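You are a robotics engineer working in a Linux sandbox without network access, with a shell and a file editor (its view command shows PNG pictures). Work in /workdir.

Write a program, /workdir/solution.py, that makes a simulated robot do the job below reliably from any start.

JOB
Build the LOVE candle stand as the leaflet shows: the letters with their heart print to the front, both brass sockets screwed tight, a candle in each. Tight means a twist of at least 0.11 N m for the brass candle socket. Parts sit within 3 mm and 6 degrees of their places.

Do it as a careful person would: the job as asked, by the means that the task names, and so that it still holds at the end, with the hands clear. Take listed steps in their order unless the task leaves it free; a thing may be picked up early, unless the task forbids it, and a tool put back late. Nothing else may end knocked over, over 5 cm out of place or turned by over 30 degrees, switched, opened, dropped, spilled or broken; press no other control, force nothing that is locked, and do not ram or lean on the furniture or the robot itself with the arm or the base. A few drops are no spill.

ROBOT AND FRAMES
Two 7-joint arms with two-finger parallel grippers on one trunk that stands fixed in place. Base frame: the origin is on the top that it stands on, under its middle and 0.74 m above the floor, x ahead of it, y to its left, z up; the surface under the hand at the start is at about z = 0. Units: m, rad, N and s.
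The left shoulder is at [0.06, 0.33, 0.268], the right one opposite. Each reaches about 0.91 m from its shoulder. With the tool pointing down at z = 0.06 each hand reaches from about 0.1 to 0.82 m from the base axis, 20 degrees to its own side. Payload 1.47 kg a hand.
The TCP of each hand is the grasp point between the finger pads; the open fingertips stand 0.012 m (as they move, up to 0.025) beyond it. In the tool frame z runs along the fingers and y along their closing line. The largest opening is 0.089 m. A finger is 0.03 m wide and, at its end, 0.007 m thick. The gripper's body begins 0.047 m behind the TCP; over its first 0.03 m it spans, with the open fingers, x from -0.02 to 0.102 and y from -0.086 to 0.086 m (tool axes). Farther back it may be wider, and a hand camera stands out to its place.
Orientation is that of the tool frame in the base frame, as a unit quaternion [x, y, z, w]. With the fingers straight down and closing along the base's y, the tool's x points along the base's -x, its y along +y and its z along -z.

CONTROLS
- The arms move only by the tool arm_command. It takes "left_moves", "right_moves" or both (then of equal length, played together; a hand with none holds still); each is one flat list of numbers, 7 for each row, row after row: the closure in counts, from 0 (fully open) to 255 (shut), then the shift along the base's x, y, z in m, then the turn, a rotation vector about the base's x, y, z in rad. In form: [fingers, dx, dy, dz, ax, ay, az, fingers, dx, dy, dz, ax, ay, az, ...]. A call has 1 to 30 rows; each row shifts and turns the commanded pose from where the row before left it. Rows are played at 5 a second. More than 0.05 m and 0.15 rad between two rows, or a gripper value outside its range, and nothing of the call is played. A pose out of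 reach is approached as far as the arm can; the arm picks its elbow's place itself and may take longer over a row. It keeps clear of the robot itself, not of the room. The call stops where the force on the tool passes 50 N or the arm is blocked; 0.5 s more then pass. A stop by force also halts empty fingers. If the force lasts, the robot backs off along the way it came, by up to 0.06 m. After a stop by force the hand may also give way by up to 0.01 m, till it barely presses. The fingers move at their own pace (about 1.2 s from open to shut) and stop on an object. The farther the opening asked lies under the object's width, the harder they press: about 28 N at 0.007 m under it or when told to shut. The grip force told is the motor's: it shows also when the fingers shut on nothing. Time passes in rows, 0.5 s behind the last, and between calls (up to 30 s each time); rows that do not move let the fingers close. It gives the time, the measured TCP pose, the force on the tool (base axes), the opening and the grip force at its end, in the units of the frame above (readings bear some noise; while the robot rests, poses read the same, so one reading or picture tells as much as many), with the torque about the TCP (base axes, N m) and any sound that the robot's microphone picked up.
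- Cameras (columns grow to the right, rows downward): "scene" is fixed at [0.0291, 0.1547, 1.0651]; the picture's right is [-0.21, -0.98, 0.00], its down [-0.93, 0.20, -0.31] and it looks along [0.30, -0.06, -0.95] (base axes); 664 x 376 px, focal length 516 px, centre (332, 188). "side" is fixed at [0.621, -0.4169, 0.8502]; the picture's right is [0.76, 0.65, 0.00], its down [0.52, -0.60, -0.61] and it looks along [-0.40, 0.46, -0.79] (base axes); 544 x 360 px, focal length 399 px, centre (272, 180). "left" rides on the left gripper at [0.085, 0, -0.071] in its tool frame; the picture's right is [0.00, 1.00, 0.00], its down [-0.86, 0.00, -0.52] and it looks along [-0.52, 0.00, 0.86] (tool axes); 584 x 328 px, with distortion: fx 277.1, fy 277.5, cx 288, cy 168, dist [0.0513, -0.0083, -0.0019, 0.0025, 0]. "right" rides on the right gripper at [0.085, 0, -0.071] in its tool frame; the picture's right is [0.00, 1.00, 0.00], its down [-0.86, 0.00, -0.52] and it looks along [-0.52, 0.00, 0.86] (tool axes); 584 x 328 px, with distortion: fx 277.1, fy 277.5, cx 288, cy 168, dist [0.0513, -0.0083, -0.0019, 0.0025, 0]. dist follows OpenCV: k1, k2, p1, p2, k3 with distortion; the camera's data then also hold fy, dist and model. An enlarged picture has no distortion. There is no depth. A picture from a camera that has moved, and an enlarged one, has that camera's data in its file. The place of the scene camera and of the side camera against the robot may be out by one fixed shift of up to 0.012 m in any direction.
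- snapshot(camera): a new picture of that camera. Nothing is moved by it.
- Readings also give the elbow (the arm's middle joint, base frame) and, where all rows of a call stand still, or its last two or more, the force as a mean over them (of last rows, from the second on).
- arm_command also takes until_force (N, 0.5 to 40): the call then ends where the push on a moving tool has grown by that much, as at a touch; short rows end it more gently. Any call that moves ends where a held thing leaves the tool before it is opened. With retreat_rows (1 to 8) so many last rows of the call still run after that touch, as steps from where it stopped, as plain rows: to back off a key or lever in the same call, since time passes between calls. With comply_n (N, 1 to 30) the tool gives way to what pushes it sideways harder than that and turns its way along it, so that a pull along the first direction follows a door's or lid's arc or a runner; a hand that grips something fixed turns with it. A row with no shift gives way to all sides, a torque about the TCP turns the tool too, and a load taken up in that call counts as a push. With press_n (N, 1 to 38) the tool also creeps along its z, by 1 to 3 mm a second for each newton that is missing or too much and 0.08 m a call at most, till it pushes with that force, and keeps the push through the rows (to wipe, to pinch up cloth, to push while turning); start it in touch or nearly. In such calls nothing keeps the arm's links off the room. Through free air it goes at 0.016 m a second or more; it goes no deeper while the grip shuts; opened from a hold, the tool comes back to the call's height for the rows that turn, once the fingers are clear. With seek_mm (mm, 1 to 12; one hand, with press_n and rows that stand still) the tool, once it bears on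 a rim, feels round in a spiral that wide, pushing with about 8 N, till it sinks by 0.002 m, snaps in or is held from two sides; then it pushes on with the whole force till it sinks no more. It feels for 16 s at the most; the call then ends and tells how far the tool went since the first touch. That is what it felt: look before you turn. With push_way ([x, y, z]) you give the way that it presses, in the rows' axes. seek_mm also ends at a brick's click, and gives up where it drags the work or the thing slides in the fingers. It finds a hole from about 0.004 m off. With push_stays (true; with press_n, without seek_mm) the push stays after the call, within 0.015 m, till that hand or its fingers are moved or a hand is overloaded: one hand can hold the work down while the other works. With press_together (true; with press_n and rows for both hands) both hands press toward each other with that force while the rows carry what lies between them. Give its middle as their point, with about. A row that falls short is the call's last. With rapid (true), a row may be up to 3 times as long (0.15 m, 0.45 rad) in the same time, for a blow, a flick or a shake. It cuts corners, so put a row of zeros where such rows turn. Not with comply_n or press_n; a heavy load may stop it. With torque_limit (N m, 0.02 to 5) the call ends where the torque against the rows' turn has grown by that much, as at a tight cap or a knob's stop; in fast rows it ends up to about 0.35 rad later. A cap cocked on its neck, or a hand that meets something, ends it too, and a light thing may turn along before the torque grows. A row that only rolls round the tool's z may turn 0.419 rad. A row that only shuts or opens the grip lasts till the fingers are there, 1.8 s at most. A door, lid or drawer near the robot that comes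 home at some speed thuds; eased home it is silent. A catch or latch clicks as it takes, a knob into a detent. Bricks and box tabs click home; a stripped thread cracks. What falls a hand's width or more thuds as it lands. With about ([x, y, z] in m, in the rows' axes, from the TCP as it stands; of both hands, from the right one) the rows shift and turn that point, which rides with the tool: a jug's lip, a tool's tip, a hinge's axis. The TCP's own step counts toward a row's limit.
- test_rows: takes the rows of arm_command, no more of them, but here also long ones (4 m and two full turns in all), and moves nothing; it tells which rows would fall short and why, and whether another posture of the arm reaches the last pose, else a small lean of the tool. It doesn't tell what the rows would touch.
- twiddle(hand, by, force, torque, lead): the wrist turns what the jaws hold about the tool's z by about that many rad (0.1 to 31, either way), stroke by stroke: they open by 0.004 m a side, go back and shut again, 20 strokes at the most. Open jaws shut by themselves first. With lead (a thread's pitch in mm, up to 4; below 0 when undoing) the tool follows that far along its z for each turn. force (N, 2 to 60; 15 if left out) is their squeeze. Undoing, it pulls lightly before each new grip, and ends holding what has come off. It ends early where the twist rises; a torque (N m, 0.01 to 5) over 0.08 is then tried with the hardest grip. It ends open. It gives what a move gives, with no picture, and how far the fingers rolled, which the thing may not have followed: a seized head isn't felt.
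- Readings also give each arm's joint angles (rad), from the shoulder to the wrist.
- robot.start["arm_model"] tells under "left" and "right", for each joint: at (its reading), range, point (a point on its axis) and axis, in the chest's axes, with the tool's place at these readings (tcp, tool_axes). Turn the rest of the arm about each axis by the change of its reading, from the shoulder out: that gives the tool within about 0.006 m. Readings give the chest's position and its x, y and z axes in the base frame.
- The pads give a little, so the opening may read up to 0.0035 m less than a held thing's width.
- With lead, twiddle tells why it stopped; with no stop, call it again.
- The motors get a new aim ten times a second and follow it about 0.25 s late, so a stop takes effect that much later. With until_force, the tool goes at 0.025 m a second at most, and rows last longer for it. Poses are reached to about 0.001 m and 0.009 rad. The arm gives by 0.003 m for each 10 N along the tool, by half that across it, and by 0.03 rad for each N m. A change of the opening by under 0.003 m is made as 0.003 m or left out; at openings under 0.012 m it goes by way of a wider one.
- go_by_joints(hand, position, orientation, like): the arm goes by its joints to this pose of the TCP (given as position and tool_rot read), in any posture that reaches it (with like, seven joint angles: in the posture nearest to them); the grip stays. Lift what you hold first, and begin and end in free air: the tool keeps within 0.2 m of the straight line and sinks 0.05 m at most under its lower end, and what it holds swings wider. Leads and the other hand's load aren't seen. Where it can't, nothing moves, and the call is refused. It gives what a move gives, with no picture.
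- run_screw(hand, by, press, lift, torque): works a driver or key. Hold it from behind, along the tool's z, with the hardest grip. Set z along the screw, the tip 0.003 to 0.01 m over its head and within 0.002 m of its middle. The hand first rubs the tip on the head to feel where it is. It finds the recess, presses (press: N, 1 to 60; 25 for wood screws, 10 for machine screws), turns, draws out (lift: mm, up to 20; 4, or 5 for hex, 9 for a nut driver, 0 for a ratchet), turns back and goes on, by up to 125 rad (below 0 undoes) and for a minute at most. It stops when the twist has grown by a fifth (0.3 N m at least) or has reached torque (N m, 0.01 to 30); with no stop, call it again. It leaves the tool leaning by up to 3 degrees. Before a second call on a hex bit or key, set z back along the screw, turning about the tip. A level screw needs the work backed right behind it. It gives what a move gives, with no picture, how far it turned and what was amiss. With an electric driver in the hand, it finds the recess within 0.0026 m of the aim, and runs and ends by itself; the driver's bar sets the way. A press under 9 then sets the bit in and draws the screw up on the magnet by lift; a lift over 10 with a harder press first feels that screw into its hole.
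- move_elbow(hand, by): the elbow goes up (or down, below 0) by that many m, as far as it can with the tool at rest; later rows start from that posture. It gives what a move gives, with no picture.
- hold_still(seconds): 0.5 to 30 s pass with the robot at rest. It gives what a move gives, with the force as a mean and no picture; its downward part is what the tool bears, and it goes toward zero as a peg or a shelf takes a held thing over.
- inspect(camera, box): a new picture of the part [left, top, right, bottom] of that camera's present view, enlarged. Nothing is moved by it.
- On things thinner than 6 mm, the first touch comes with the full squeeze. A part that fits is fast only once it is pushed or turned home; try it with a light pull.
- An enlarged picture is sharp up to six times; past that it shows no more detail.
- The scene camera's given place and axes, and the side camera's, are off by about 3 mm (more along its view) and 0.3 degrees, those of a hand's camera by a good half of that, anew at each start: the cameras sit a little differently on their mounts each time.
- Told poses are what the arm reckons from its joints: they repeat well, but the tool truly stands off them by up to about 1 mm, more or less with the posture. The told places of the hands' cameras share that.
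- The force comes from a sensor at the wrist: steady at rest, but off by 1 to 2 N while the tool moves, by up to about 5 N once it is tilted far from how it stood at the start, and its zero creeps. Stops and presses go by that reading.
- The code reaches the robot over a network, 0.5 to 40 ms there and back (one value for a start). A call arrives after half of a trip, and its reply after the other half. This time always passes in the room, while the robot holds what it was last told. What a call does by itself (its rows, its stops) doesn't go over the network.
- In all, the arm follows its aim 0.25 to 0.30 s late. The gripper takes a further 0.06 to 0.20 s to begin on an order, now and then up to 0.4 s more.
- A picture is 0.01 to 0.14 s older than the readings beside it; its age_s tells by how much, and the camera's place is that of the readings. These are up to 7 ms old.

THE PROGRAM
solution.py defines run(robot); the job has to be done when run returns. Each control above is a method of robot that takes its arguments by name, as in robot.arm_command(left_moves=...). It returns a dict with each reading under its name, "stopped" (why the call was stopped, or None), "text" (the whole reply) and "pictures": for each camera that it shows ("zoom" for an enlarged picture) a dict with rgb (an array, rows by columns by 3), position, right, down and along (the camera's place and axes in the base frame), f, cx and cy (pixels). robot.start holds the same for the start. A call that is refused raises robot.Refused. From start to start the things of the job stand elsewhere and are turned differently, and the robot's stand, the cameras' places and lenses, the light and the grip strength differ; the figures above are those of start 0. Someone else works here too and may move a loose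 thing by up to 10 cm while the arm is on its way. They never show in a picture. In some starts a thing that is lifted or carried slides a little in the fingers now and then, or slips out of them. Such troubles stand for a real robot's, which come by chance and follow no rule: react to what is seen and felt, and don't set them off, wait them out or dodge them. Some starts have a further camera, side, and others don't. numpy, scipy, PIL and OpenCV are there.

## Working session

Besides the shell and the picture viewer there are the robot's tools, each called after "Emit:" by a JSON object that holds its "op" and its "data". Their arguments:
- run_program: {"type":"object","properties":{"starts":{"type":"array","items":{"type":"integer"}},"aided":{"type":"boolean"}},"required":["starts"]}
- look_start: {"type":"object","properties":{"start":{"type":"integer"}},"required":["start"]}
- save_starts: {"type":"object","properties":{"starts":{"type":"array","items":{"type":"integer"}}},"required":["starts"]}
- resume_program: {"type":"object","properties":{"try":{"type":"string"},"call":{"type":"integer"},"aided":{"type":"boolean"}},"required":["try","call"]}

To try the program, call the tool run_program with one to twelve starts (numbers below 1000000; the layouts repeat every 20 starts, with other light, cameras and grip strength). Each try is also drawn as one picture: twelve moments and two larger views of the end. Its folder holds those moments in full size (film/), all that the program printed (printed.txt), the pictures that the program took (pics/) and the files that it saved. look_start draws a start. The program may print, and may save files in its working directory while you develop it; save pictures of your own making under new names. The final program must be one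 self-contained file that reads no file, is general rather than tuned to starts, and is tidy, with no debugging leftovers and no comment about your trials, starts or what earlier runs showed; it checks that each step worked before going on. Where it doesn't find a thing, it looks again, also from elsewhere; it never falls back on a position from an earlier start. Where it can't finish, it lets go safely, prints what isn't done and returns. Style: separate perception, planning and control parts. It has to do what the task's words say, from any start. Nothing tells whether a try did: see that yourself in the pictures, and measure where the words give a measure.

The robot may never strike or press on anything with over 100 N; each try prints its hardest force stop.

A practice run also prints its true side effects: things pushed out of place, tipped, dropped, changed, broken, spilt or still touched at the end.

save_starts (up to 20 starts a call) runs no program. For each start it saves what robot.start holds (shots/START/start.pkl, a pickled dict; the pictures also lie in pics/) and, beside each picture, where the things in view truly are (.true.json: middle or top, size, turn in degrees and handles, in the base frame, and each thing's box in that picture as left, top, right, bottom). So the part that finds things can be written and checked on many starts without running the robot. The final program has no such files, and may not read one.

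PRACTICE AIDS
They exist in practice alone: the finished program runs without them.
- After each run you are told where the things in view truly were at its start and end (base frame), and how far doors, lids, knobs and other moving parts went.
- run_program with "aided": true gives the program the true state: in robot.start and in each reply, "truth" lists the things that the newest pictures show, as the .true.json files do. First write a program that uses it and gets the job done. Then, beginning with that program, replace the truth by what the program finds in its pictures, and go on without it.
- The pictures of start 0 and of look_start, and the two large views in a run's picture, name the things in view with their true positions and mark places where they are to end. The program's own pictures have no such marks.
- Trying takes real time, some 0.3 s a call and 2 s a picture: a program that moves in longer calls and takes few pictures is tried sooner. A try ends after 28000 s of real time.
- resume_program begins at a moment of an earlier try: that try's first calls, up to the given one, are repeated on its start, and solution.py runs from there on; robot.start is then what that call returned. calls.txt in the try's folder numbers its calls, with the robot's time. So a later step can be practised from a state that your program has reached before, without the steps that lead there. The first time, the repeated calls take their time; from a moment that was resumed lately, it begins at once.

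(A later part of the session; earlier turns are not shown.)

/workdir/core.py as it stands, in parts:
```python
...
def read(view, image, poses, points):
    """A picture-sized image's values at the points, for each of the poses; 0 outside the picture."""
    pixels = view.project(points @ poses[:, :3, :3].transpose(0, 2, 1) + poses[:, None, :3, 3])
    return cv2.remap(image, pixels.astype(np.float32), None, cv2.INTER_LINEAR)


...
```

View /workdir/runs/065_start1122/film.png

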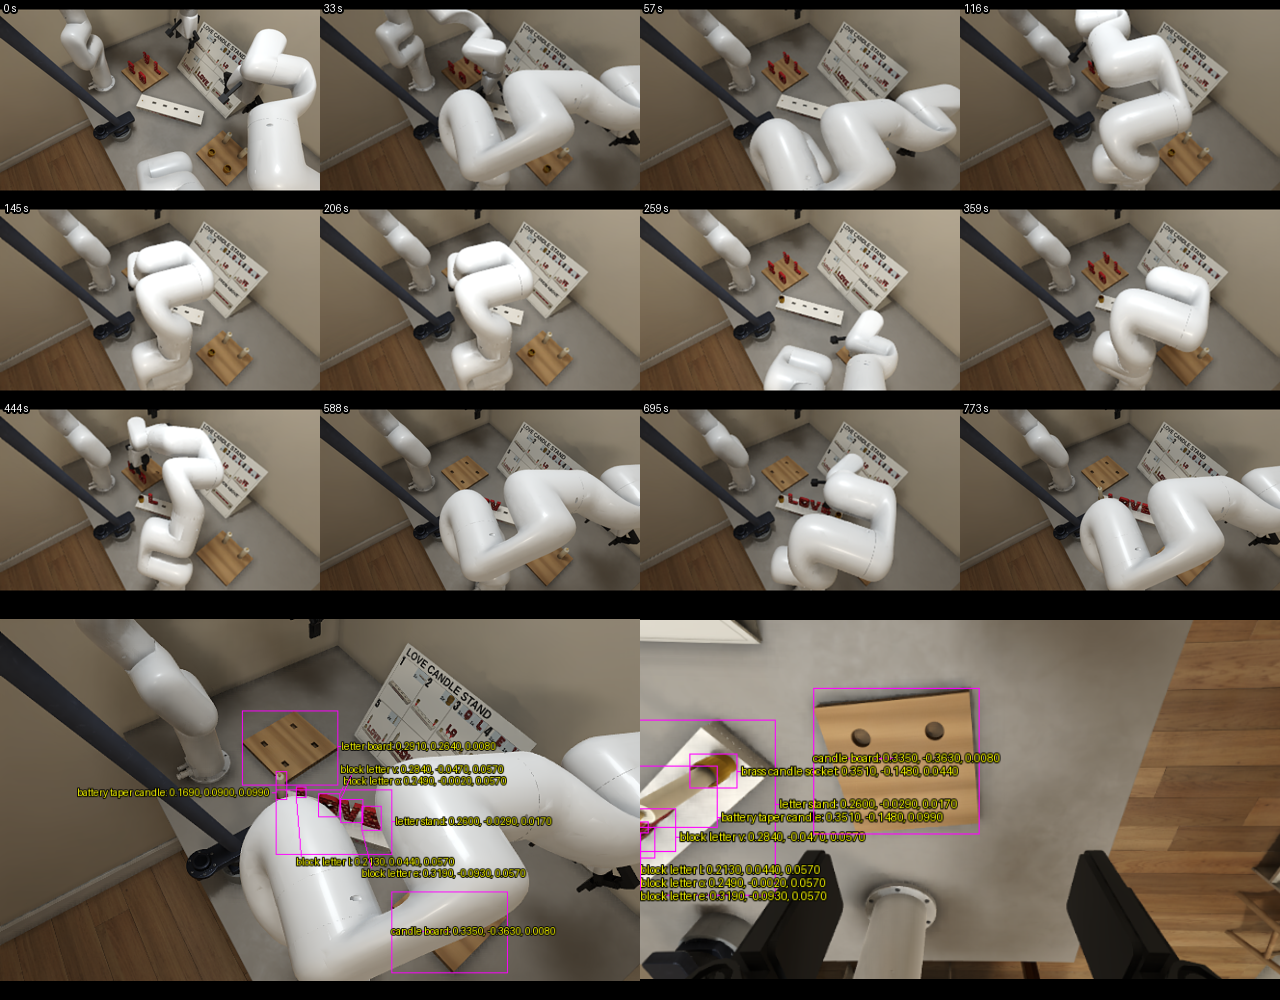

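```bash
cd /workdir && cat > solution.py <<'EOF'
def run(robot):
    s=robot.start
    print([(k,s[k]) for k in ('left_position','left_tool_rot','left_joint angles','left_elbow','left_width')])
EOF
```

```text
(no output)
```

Emit:
{"op": "resume_program", "data": {"try": "065_start1122", "call": 394, "aided": true}}

```text
start 1122: the program ran to its end; ended at 546 s after 0 calls; force stops 0; side effects: love e is still touched; picture: runs/066_start1122/film.png
truly, at the start (base frame, m): letter stand middle [0.266, -0.029, 0.017], turned -52.0 degrees; block letter l middle [0.353, 0.221, 0.045], turned -83.0 degrees; block letter o middle [0.244, 0.206, 0.045], turned -83.0 degrees; block letter v middle [0.34, 0.32, 0.045], turned -83.0 degrees; block letter e middle [0.231, 0.306, 0.045], turned -83.0 degrees; battery taper candle middle [0.38, -0.313, 0.063], turned -84.0 degrees; battery taper candle middle [0.389, -0.403, 0.063], turned -84.0 degrees; brass candle socket middle [0.285, -0.323, 0.032], turned -84.0 degrees; brass candle socket middle [0.294, -0.413, 0.032], turned -84.0 degrees; leaflet middle [0.574, -0.013, 0.133], turned -90.0 degrees; candle board middle [0.335, -0.363, 0.008], turned -84.0 degrees; letter board middle [0.292, 0.264, 0.008], turned -83.0 degrees
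truly, at the end (base frame, m): letter stand middle [0.26, -0.029, 0.017], turned -53.0 degrees; block letter l middle [0.213, 0.044, 0.057], turned -52.0 degrees; block letter o middle [0.249, -0.002, 0.057], turned -53.0 degrees; block letter v middle [0.284, -0.047, 0.057], turned -52.0 degrees; block letter e middle [0.23, 0.306, 0.189], turned -83.0 degrees; battery taper candle middle [0.38, -0.314, 0.063], turned -84.0 degrees; battery taper candle middle [0.389, -0.403, 0.063], turned -84.0 degrees; brass candle socket middle [0.351, -0.148, 0.044], turned -88.0 degrees; brass candle socket middle [0.168, 0.09, 0.044], turned -69.0 degrees; letter board middle [0.291, 0.264, 0.008], turned -83.0 degrees; candle board middle [0.335, -0.363, 0.008], turned -84.0 degrees
[('left_position', [0.2295, 0.3061, 0.2054]), ('left_tool_rot', [0.641, 0.726, 0.166, -0.184]), ('left_joint angles', [0.368, -0.888, 0.246, 2.806, -0.213, 1.508, 2.238]), ('left_elbow', [-0.127, 0.388, 0.4921]), ('left_width', 0.012)]
```

Emit:
{"op": "save_starts", "data": {"starts": [1122]}}

```text
shots/1122: start.pkl, pics/000_scene.true.json, pics/000_right.true.json, pics/000_left.true.json, pics/000_side.true.json
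```

```bash
cd /workdir && cp solution_w10b.py solution.py && cmp solution.py core.py && cmp solution.py runs/065_start1122/solution.py && echo same
```

```text
same
```

Emit:
{"op": "run_program", "data": {"starts": [1131,1132,1134,1135,1136,1137,1139]}}

```text
start 1131: the program ran to its end; ended at 655 s after 458 calls; force stops 0; side effects: none; picture: runs/068_start1131/film.png
truly, at the start (base frame, m): letter stand middle [0.315, -0.059, 0.017], turned -58.0 degrees; block letter l middle [0.4, 0.194, 0.045], turned -88.0 degrees; block letter o middle [0.291, 0.189, 0.045], turned -88.0 degrees; block letter v middle [0.396, 0.294, 0.045], turned -88.0 degrees; block letter e middle [0.286, 0.289, 0.045], turned -88.0 degrees; battery taper candle middle [0.42, -0.303, 0.063], turned -73.0 degrees; battery taper candle middle [0.446, -0.389, 0.063], turned -73.0 degrees; brass candle socket middle [0.329, -0.33, 0.032], turned -73.0 degrees; brass candle socket middle [0.355, -0.416, 0.032], turned -73.0 degrees; leaflet middle [0.6, -0.014, 0.133], turned -86.0 degrees; candle board middle [0.385, -0.36, 0.008], turned -73.0 degrees; letter board middle [0.343, 0.241, 0.008], turned -88.0 degrees
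truly, at the end (base frame, m): letter stand middle [0.312, -0.059, 0.017], turned -58.0 degrees; block letter l middle [0.273, 0.019, 0.057], turned -59.0 degrees; block letter o middle [0.303, -0.03, 0.057], turned -58.0 degrees; block letter v middle [0.334, -0.079, 0.057], turned -58.0 degrees; block letter e middle [0.364, -0.129, 0.057], turned -58.0 degrees; battery taper candle middle [0.39, -0.186, 0.099], turned 17.0 degrees; battery taper candle middle [0.233, 0.07, 0.099], turned 58.0 degrees; brass candle socket middle [0.39, -0.186, 0.044], turned -150.0 degrees; brass candle socket middle [0.233, 0.069, 0.044], turned -144.0 degrees; candle board middle [0.385, -0.36, 0.008], turned -73.0 degrees; letter board middle [0.343, 0.241, 0.008], turned -88.0 degrees
Done.

start 1132: the program ran to its end; ended at 714 s after 504 calls; force stops 0; side effects: none; picture: runs/068_start1132/film.png
truly, at the start (base frame, m): letter stand middle [0.322, 0.044, 0.017], turned 81.0 degrees; block letter l middle [0.421, 0.317, 0.045], turned -78.0 degrees; block letter o middle [0.313, 0.294, 0.045], turned -78.0 degrees; block letter v middle [0.4, 0.415, 0.045], turned -78.0 degrees; block letter e middle [0.292, 0.392, 0.045], turned -78.0 degrees; battery taper candle middle [0.42, -0.256, 0.063], turned -106.0 degrees; battery taper candle middle [0.395, -0.342, 0.063], turned -106.0 degrees; brass candle socket middle [0.328, -0.23, 0.032], turned -106.0 degrees; brass candle socket middle [0.303, -0.316, 0.032], turned -106.0 degrees; candle board middle [0.359, -0.285, 0.008], turned -106.0 degrees; letter board middle [0.356, 0.355, 0.008], turned -78.0 degrees; leaflet middle [0.622, 0.078, 0.133], turned -90.0 degrees
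truly, at the end (base frame, m): letter stand middle [0.32, 0.04, 0.017], turned 81.0 degrees; block letter l middle [0.297, -0.044, 0.057], turned 81.0 degrees; block letter o middle [0.307, 0.013, 0.057], turned 81.0 degrees; block letter v middle [0.316, 0.07, 0.057], turned 81.0 degrees; block letter e middle [0.325, 0.127, 0.057], turned 81.0 degrees; battery taper candle middle [0.344, 0.188, 0.099], turned -56.0 degrees; battery taper candle middle [0.295, -0.108, 0.099], turned -9.0 degrees; brass candle socket middle [0.295, -0.108, 0.044], turned -74.0 degrees; brass candle socket middle [0.344, 0.188, 0.044], turned -69.0 degrees; candle board middle [0.359, -0.285, 0.008], turned -106.0 degrees; letter board middle [0.356, 0.355, 0.008], turned -78.0 degrees
Done.

start 1134: the program ran to its end; ended at 739 s after 514 calls; force stops 0; side effects: none; picture: runs/068_start1134/film.png
truly, at the start (base frame, m): letter stand middle [0.305, -0.109, 0.017], turned -85.0 degrees; block letter l middle [0.349, 0.148, 0.045], turned -88.0 degrees; block letter o middle [0.239, 0.144, 0.045], turned -88.0 degrees; block letter v middle [0.346, 0.247, 0.045], turned -88.0 degrees; block letter e middle [0.236, 0.244, 0.045], turned -88.0 degrees; battery taper candle middle [0.395, -0.365, 0.063], turned -92.0 degrees; battery taper candle middle [0.391, -0.455, 0.063], turned -92.0 degrees; brass candle socket middle [0.3, -0.362, 0.032], turned -92.0 degrees; brass candle socket middle [0.296, -0.452, 0.032], turned -92.0 degrees; candle board middle [0.343, -0.408, 0.008], turned -92.0 degrees; leaflet middle [0.576, -0.138, 0.133], turned -89.0 degrees; letter board middle [0.292, 0.196, 0.008], turned -88.0 degrees
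truly, at the end (base frame, m): letter stand middle [0.304, -0.107, 0.017], turned -85.0 degrees; block letter l middle [0.305, -0.02, 0.057], turned -85.0 degrees; block letter o middle [0.31, -0.078, 0.057], turned -85.0 degrees; block letter v middle [0.315, -0.135, 0.057], turned -85.0 degrees; block letter e middle [0.32, -0.193, 0.057], turned -85.0 degrees; battery taper candle middle [0.291, 0.043, 0.099], turned -2.0 degrees; battery taper candle middle [0.318, -0.256, 0.099], turned -8.0 degrees; brass candle socket middle [0.291, 0.042, 0.044], turned 40.0 degrees; brass candle socket middle [0.318, -0.257, 0.044], turned -28.0 degrees; candle board middle [0.343, -0.408, 0.008], turned -92.0 degrees; letter board middle [0.292, 0.196, 0.008], turned -88.0 degrees; leaflet middle [0.576, -0.138, 0.133], turned -89.0 degrees
Setback: the socket is not where it was.
Done.

start 1135: the program ran to its end; ended at 678 s after 501 calls; force stops 0; side effects: none; picture: runs/068_start1135/film.png
truly, at the start (base frame, m): letter stand middle [0.335, -0.05, 0.017], turned -95.0 degrees; block letter l middle [0.4, 0.236, 0.045], turned -95.0 degrees; block letter o middle [0.291, 0.244, 0.045], turned -95.0 degrees; block letter v middle [0.408, 0.335, 0.045], turned -95.0 degrees; block letter e middle [0.298, 0.344, 0.045], turned -95.0 degrees; battery taper candle middle [0.418, -0.367, 0.063], turned -112.0 degrees; battery taper candle middle [0.385, -0.451, 0.063], turned -112.0 degrees; brass candle socket middle [0.33, -0.332, 0.032], turned -112.0 degrees; brass candle socket middle [0.297, -0.416, 0.032], turned -112.0 degrees; leaflet middle [0.589, -0.085, 0.133], turned -90.0 degrees; candle board middle [0.355, -0.39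, 0.008], turned -112.0 degrees; letter board middle [0.349, 0.29, 0.008], turned -95.0 degrees
truly, at the end (base frame, m): letter stand middle [0.33, -0.054, 0.017], turned -97.0 degrees; block letter l middle [0.349, 0.031, 0.057], turned -97.0 degrees; block letter o middle [0.342, -0.027, 0.057], turned -97.0 degrees; block letter v middle [0.335, -0.084, 0.057], turned -97.0 degrees; block letter e middle [0.328, -0.141, 0.057], turned -97.0 degrees; battery taper candle middle [0.313, -0.203, 0.099], turned -46.0 degrees; battery taper candle middle [0.348, 0.095, 0.099], turned -8.0 degrees; brass candle socket middle [0.348, 0.095, 0.044], turned 38.0 degrees; brass candle socket middle [0.312, -0.203, 0.044], turned -120.0 degrees; letter board middle [0.349, 0.29, 0.008], turned -94.0 degrees; candle board middle [0.355, -0.39, 0.008], turned -112.0 degrees
Done.

start 1136: the program ran to its end; ended at 1013 s after 637 calls; force stops 0; side effects: none; picture: runs/068_start1136/film.png
truly, at the start (base frame, m): letter stand middle [0.377, -0.018, 0.017], turned 84.0 degrees; block letter l middle [0.396, 0.274, 0.045], turned -98.0 degrees; block letter o middle [0.287, 0.289, 0.045], turned -98.0 degrees; block letter v middle [0.41, 0.373, 0.045], turned -98.0 degrees; block letter e middle [0.301, 0.389, 0.045], turned -98.0 degrees; battery taper candle middle [0.402, -0.256, 0.063], turned -91.0 degrees; battery taper candle middle [0.401, -0.346, 0.063], turned -91.0 degrees; brass candle socket middle [0.307, -0.255, 0.032], turned -91.0 degrees; brass candle socket middle [0.322, -0.333, 0.032], turned -29.0 degrees; leaflet middle [0.602, 0.043, 0.133], turned -95.0 degrees; letter board middle [0.349, 0.331, 0.008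], turned -98.0 degrees; candle board middle [0.351, -0.301, 0.008], turned -91.0 degrees
truly, at the end (base frame, m): letter stand middle [0.377, -0.027, 0.017], turned 83.0 degrees; block letter l middle [0.358, -0.112, 0.057], turned 84.0 degrees; block letter o middle [0.365, -0.054, 0.057], turned 82.0 degrees; block letter v middle [0.372, 0.002, 0.057], turned 83.0 degrees; block letter e middle [0.379, 0.06, 0.057], turned 83.0 degrees; battery taper candle middle [0.395, 0.122, 0.099], turned 4.0 degrees; battery taper candle middle [0.359, -0.176, 0.099], turned -47.0 degrees; brass candle socket middle [0.394, 0.122, 0.044], turned -60.0 degrees; brass candle socket middle [0.359, -0.176, 0.044], turned 4.0 degrees; letter board middle [0.349, 0.331, 0.008], turned -98.0 degrees; candle board middle [0.351, -0.301, 0.008], turned -91.0 degrees; leaflet middle [0.602, 0.043, 0.133], turned -95.0 degrees
Setback: the socket is not where it was.
Setback: the L has slipped out of the fingers.
Done.

start 1137: the program ran to its end; ended at 672 s after 479 calls; force stops 0; side effects: none; picture: runs/068_start1137/film.png
truly, at the start (base frame, m): letter stand middle [0.318, -0.079, 0.017], turned 60.0 degrees; block letter l middle [0.404, 0.203, 0.045], turned -93.0 degrees; block letter o middle [0.295, 0.208, 0.045], turned -93.0 degrees; block letter v middle [0.41, 0.303, 0.045], turned -93.0 degrees; block letter e middle [0.3, 0.309, 0.045], turned -93.0 degrees; battery taper candle middle [0.429, -0.371, 0.063], turned -97.0 degrees; battery taper candle middle [0.419, -0.46, 0.063], turned -97.0 degrees; brass candle socket middle [0.335, -0.36, 0.032], turned -97.0 degrees; brass candle socket middle [0.324, -0.449,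 0.032], turned -97.0 degrees; leaflet middle [0.59, -0.133, 0.133], turned -90.0 degrees; letter board middle [0.352, 0.256, 0.008], turned -93.0 degrees; candle board middle [0.374, -0.41, 0.008], turned -97.0 degrees
truly, at the end (base frame, m): letter stand middle [0.32, -0.081, 0.017], turned 60.0 degrees; block letter l middle [0.269, -0.153, 0.057], turned 60.0 degrees; block letter o middle [0.299, -0.102, 0.057], turned 60.0 degrees; block letter v middle [0.327, -0.052, 0.057], turned 60.0 degrees; block letter e middle [0.356, -0.002, 0.057], turned 60.0 degrees; battery taper candle middle [0.395, 0.049, 0.099], turned -39.0 degrees; battery taper candle middle [0.244, -0.211, 0.099], turned -22.0 degrees; brass candle socket middle [0.395, 0.048, 0.044], turned 29.0 degrees; brass candle socket middle [0.244, -0.211, 0.044], turned -171.0 degrees; candle board middle [0.374, -0.41, 0.008], turned -97.0 degrees; letter board middle [0.353, 0.256, 0.008], turned -93.0 degrees; leaflet middle [0.59, -0.133, 0.133], turned -90.0 degrees
Done.

start 1139: the program ran to its end; ended at 691 s after 492 calls; force stops 0; side effects: none; picture: runs/068_start1139/film.png
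truly, at the start (base frame, m): letter stand middle [0.364, -0.048, 0.017], turned -111.0 degrees; block letter l middle [0.405, 0.243, 0.045], turned -89.0 degrees; block letter o middle [0.295, 0.241, 0.045], turned -89.0 degrees; block letter v middle [0.403, 0.343, 0.045], turned -89.0 degrees; block letter e middle [0.293, 0.341, 0.045], turned -89.0 degrees; battery taper candle middle [0.432, -0.319, 0.063], turned -92.0 degrees; battery taper candle middle [0.429, -0.409, 0.063], turned -92.0 degrees; brass candle socket middle [0.337, -0.315, 0.032], turned -92.0 degrees; brass candle socket middle [0.334, -0.405, 0.032], turned -92.0 degrees; letter board middle [0.349, 0.292, 0.008], turned -89.0 degrees; leaflet middle [0.619, -0.098, 0.133], turned -92.0 degrees; candle board middle [0.381, -0.362, 0.008], turned -92.0 degrees
truly, at the end (base frame, m): letter stand middle [0.365, -0.043, 0.017], turned -112.0 degrees; block letter l middle [0.405, 0.035, 0.057], turned -112.0 degrees; block letter o middle [0.383, -0.02, 0.057], turned -112.0 degrees; block letter v middle [0.361, -0.073, 0.057], turned -112.0 degrees; block letter e middle [0.339, -0.127, 0.057], turned -112.0 degrees; battery taper candle middle [0.308, -0.182, 0.099], turned -36.0 degrees; battery taper candle middle [0.422, 0.096, 0.099], turned -15.0 degrees; brass candle socket middle [0.421, 0.096, 0.044], turned 31.0 degrees; brass candle socket middle [0.308, -0.182, 0.044], turned 180.0 degrees; candle board middle [0.381, -0.362, 0.008], turned -92.0 degrees; letter board middle [0.348, 0.292, 0.008], turned -89.0 degrees
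Done.
```

```bash
cd /workdir && python - <<'EOF'
import numpy as np
# true end poses as reported (mm, deg): stand x y yaw | L O V E x y yaw | candles x y | sockets x y
D={1101:"328 -28 -79 320 59 -78 331 2 -78 342 -55 -79 353 -111 -79 299 119 357 -175 299 119 357 -175",
1113:"334 -87 -77 323 -1 -77 336 -58 -77 349 -114 -77 362 -170 -77 368 -233 301 59 368 -233 301 59",
1103:"269 31 -80 261 117 -80 272 60 -80 282 3 -80 292 -54 -80 296 -117 242 178 242 178 295 -117",
1098:"284 11 -95 299 97 -94 294 39 -95 290 -18 -95 285 -76 -95 296 161 272 -138 296 161 272 -138",
1090:"327 11 -86 329 98 -86 333 39 -86 337 -18 -86 340 -76 -86 317 161 337 -139 317 160 337 -139",
1089:"263 11 -82 259 98 -82 267 40 -82 275 -17 -82 283 -75 -81 242 160 285 -138 242 159 284 -138",
1120:"326 121 -80 318 208 -79 329 150 -79 339 94 -80 349 36 -80 353 -27 298 268 299 268 353 -27",
1122:"260 -29 -53 213 44 -52 249 -2 -53 284 -47 -52 319 -93 -52 351 -148 169 90 351 -148 168 90",
1124:"260 7 106 276 -79 106 260 -23 105 244 32 106 228 88 106 300 -137 219 151 219 151 300 -138",
1125:"304 42 -73 286 128 -73 304 71 -74 320 16 -73 337 -39 -73 261 186 347 -102 261 185 347 -102",
1126:"368 -60 -89 376 27 -89 376 -31 -89 377 -88 -90 377 -147 -89 370 -209 367 91 367 90 370 -210",
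1127:"303 72 -51 255 145 -51 292 99 -51 328 54 -52 364 10 -51 398 -44 210 189 209 189 398 -45",
1128:"263 42 -73 244 127 -73 262 71 -72 279 16 -73 297 -39 -73 308 -101 218 184 218 185 308 -102",
1131:"312 -59 -58 273 19 -59 303 -30 -58 334 -79 -58 364 -129 -58 390 -186 233 70 390 -186 233 69",
1132:"320 40 81 297 -44 81 307 13 81 316 70 81 325 127 81 344 188 295 -108 295 -108 344 188",
1134:"304 -107 -85 305 -20 -85 310 -78 -85 315 -135 -85 320 -193 -85 291 43 318 -256 291 42 318 -257",
1135:"330 -54 -97 349 31 -97 342 -27 -97 335 -84 -97 328 -141 -97 313 -203 348 95 348 95 312 -203",
1136:"377 -27 83 358 -112 84 365 -54 82 372 2 83 379 60 83 395 122 359 -176 394 122 359 -176",
1137:"320 -81 60 269 -153 60 299 -102 60 327 -52 60 356 -2 60 395 49 244 -211 395 48 244 -211",
1139:"365 -43 -112 405 35 -112 383 -20 -112 361 -73 -112 339 -127 -112 308 -182 422 96 421 96 308 -182"}
W=[]
for s,t in D.items():
    v=np.array(t.split(),float); c=v[:2]; L=v[3:15].reshape(4,3); R=v[15:].reshape(4,2)
    def worst(a):
        M=np.array([[np.cos(a),np.sin(a)],[-np.sin(a),np.cos(a)]]); l=(L[:,:2]-c)@M.T; r=(R-c)@M.T
        return max(np.linalg.norm(l-[(x,8) for x in(-87,-29,29,87)],axis=1).max(),np.hypot(abs(r[:,0])-150,r[:,1]).max())
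    W.append((worst(np.radians(v[2])),abs(L[:,2]-v[2]).max()))
print(len(W),'worst mm (incl. rounding of the report) %.1f, worst deg %.0f'%tuple(np.max(W,axis=0)))
EOF
python - <<'EOF'
import ast,re,collections
src=open('/workdir/solution.py').read(); t=ast.parse(src)
names=[n.name for n in ast.walk(t) if isinstance(n,(ast.FunctionDef,ast.ClassDef))]+[x.id for n in t.body if isinstance(n,ast.Assign) for g in n.targets for x in ast.walk(g) if isinstance(x,ast.Name)]
print('unused:',[n for n in set(names) if len(re.findall(r'\b'+n+r'\b',src))<2 and not n.startswith('__')])
print('imports:',[ast.unparse(n) for n in ast.walk(t) if isinstance(n,(ast.Import,ast.ImportFrom))])
print('suspects:',re.findall(r'.*(?:open\(|truth|pickle|/workdir|debug|TODO|start \d|practice|sleep).*',src))
print('prints:',re.findall(r'print\(.*',src)); print('longest line',max(map(len,src.split('\n'))))
EOF
cmp solution.py runs/068_start1139/solution.py && cmp solution.py runs/064_start1101/solution.py && echo "solution.py is the tested file"
```

```text
20 worst mm (incl. rounding of the report) 2.1, worst deg 1
unused: ['run', 'LETTER_HEIGHT']
imports: ['import collections', 'import dataclasses', 'import functools', 'import itertools', 'import cv2', 'import numpy as np', 'from scipy.optimize import least_squares', 'from scipy.spatial import ConvexHull, KDTree', 'from scipy.spatial.transform import Rotation']
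suspects: []
prints: ['print(f"Setback: {setback}.")', 'print(f"Setback: {setback}.")', 'print("Not done: " + ", ".join(seat.name for seat in self.undone()) if self.undone() else "Done.")']
longest line 120
solution.py is the tested file
```

View /workdir/runs/065_start1124/film.png

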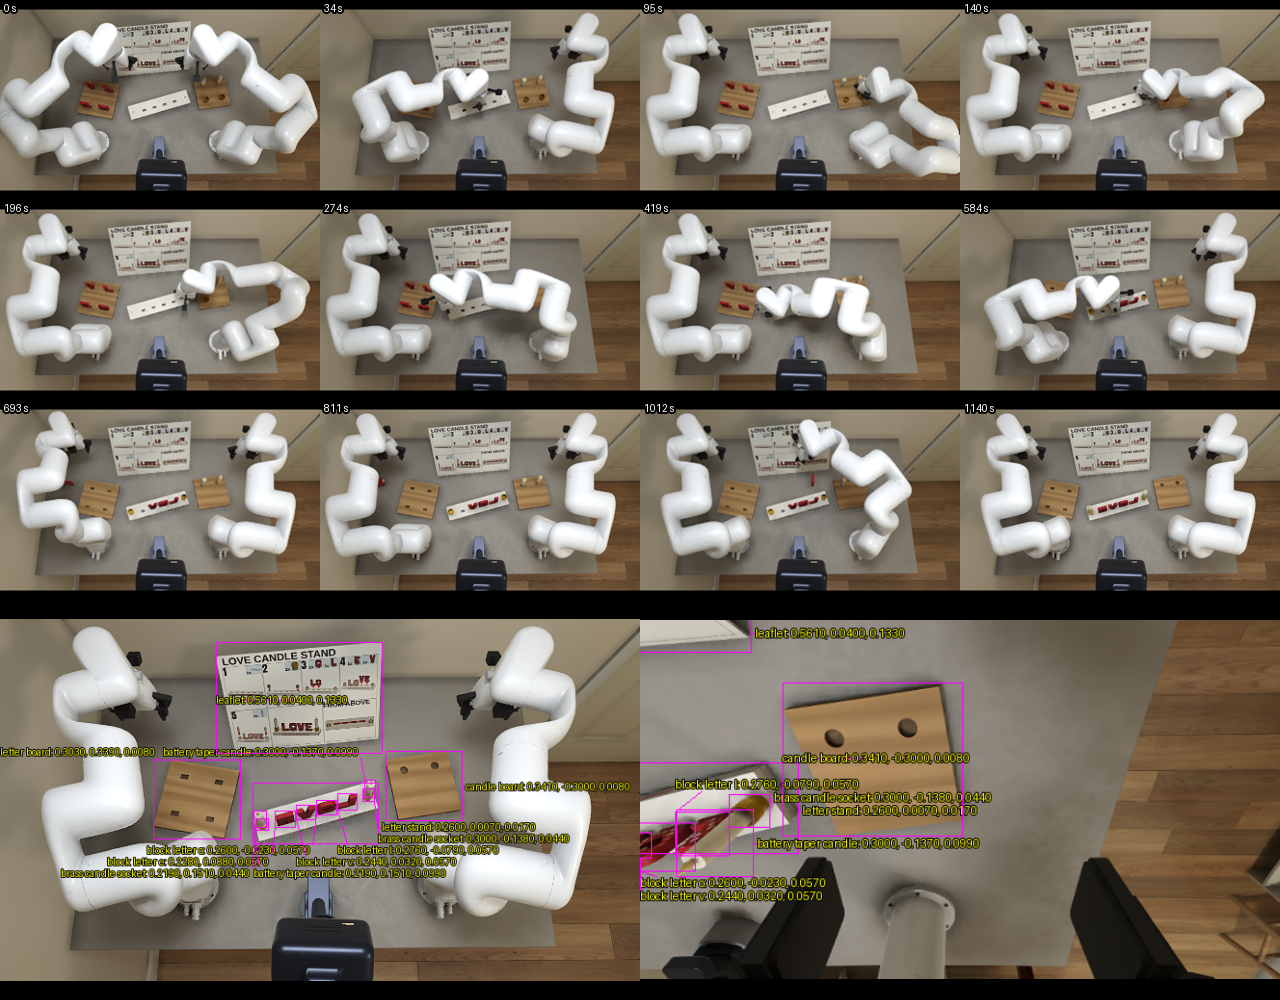

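View /workdir/runs/068_start1136/film.png

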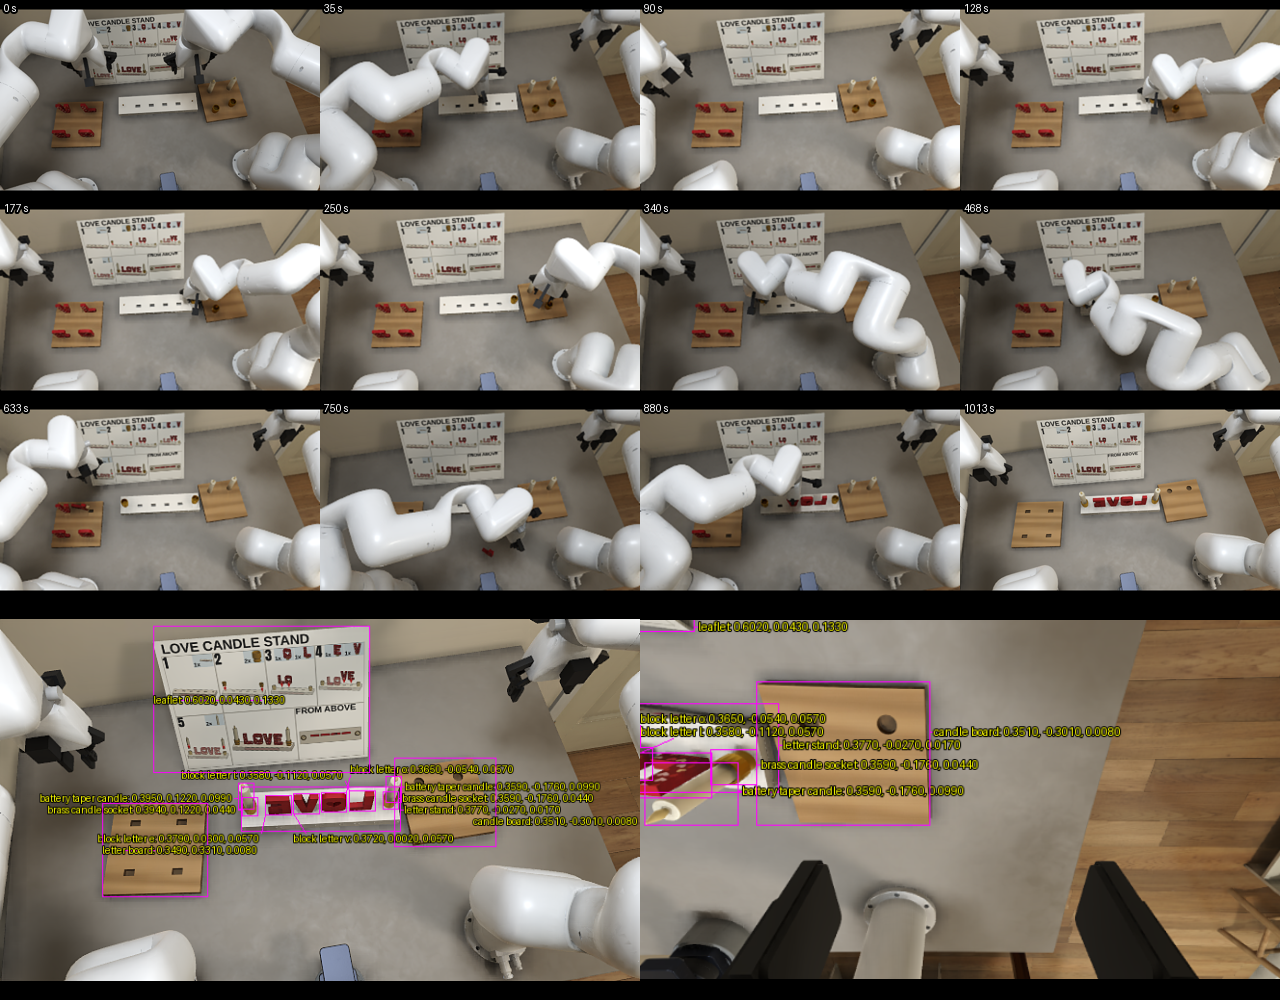

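```bash
cd /workdir && cmp solution.py solution_w10b.py && echo identical && python3 -c "import ast;ast.parse(open('solution.py').read());print('parses')" && wc -l solution.py && grep -nE "open\(|pickle|imread|imwrite|np\.load|np\.save|truth" solution.py | head
```

```text
identical
parses
2129 solution.py
```

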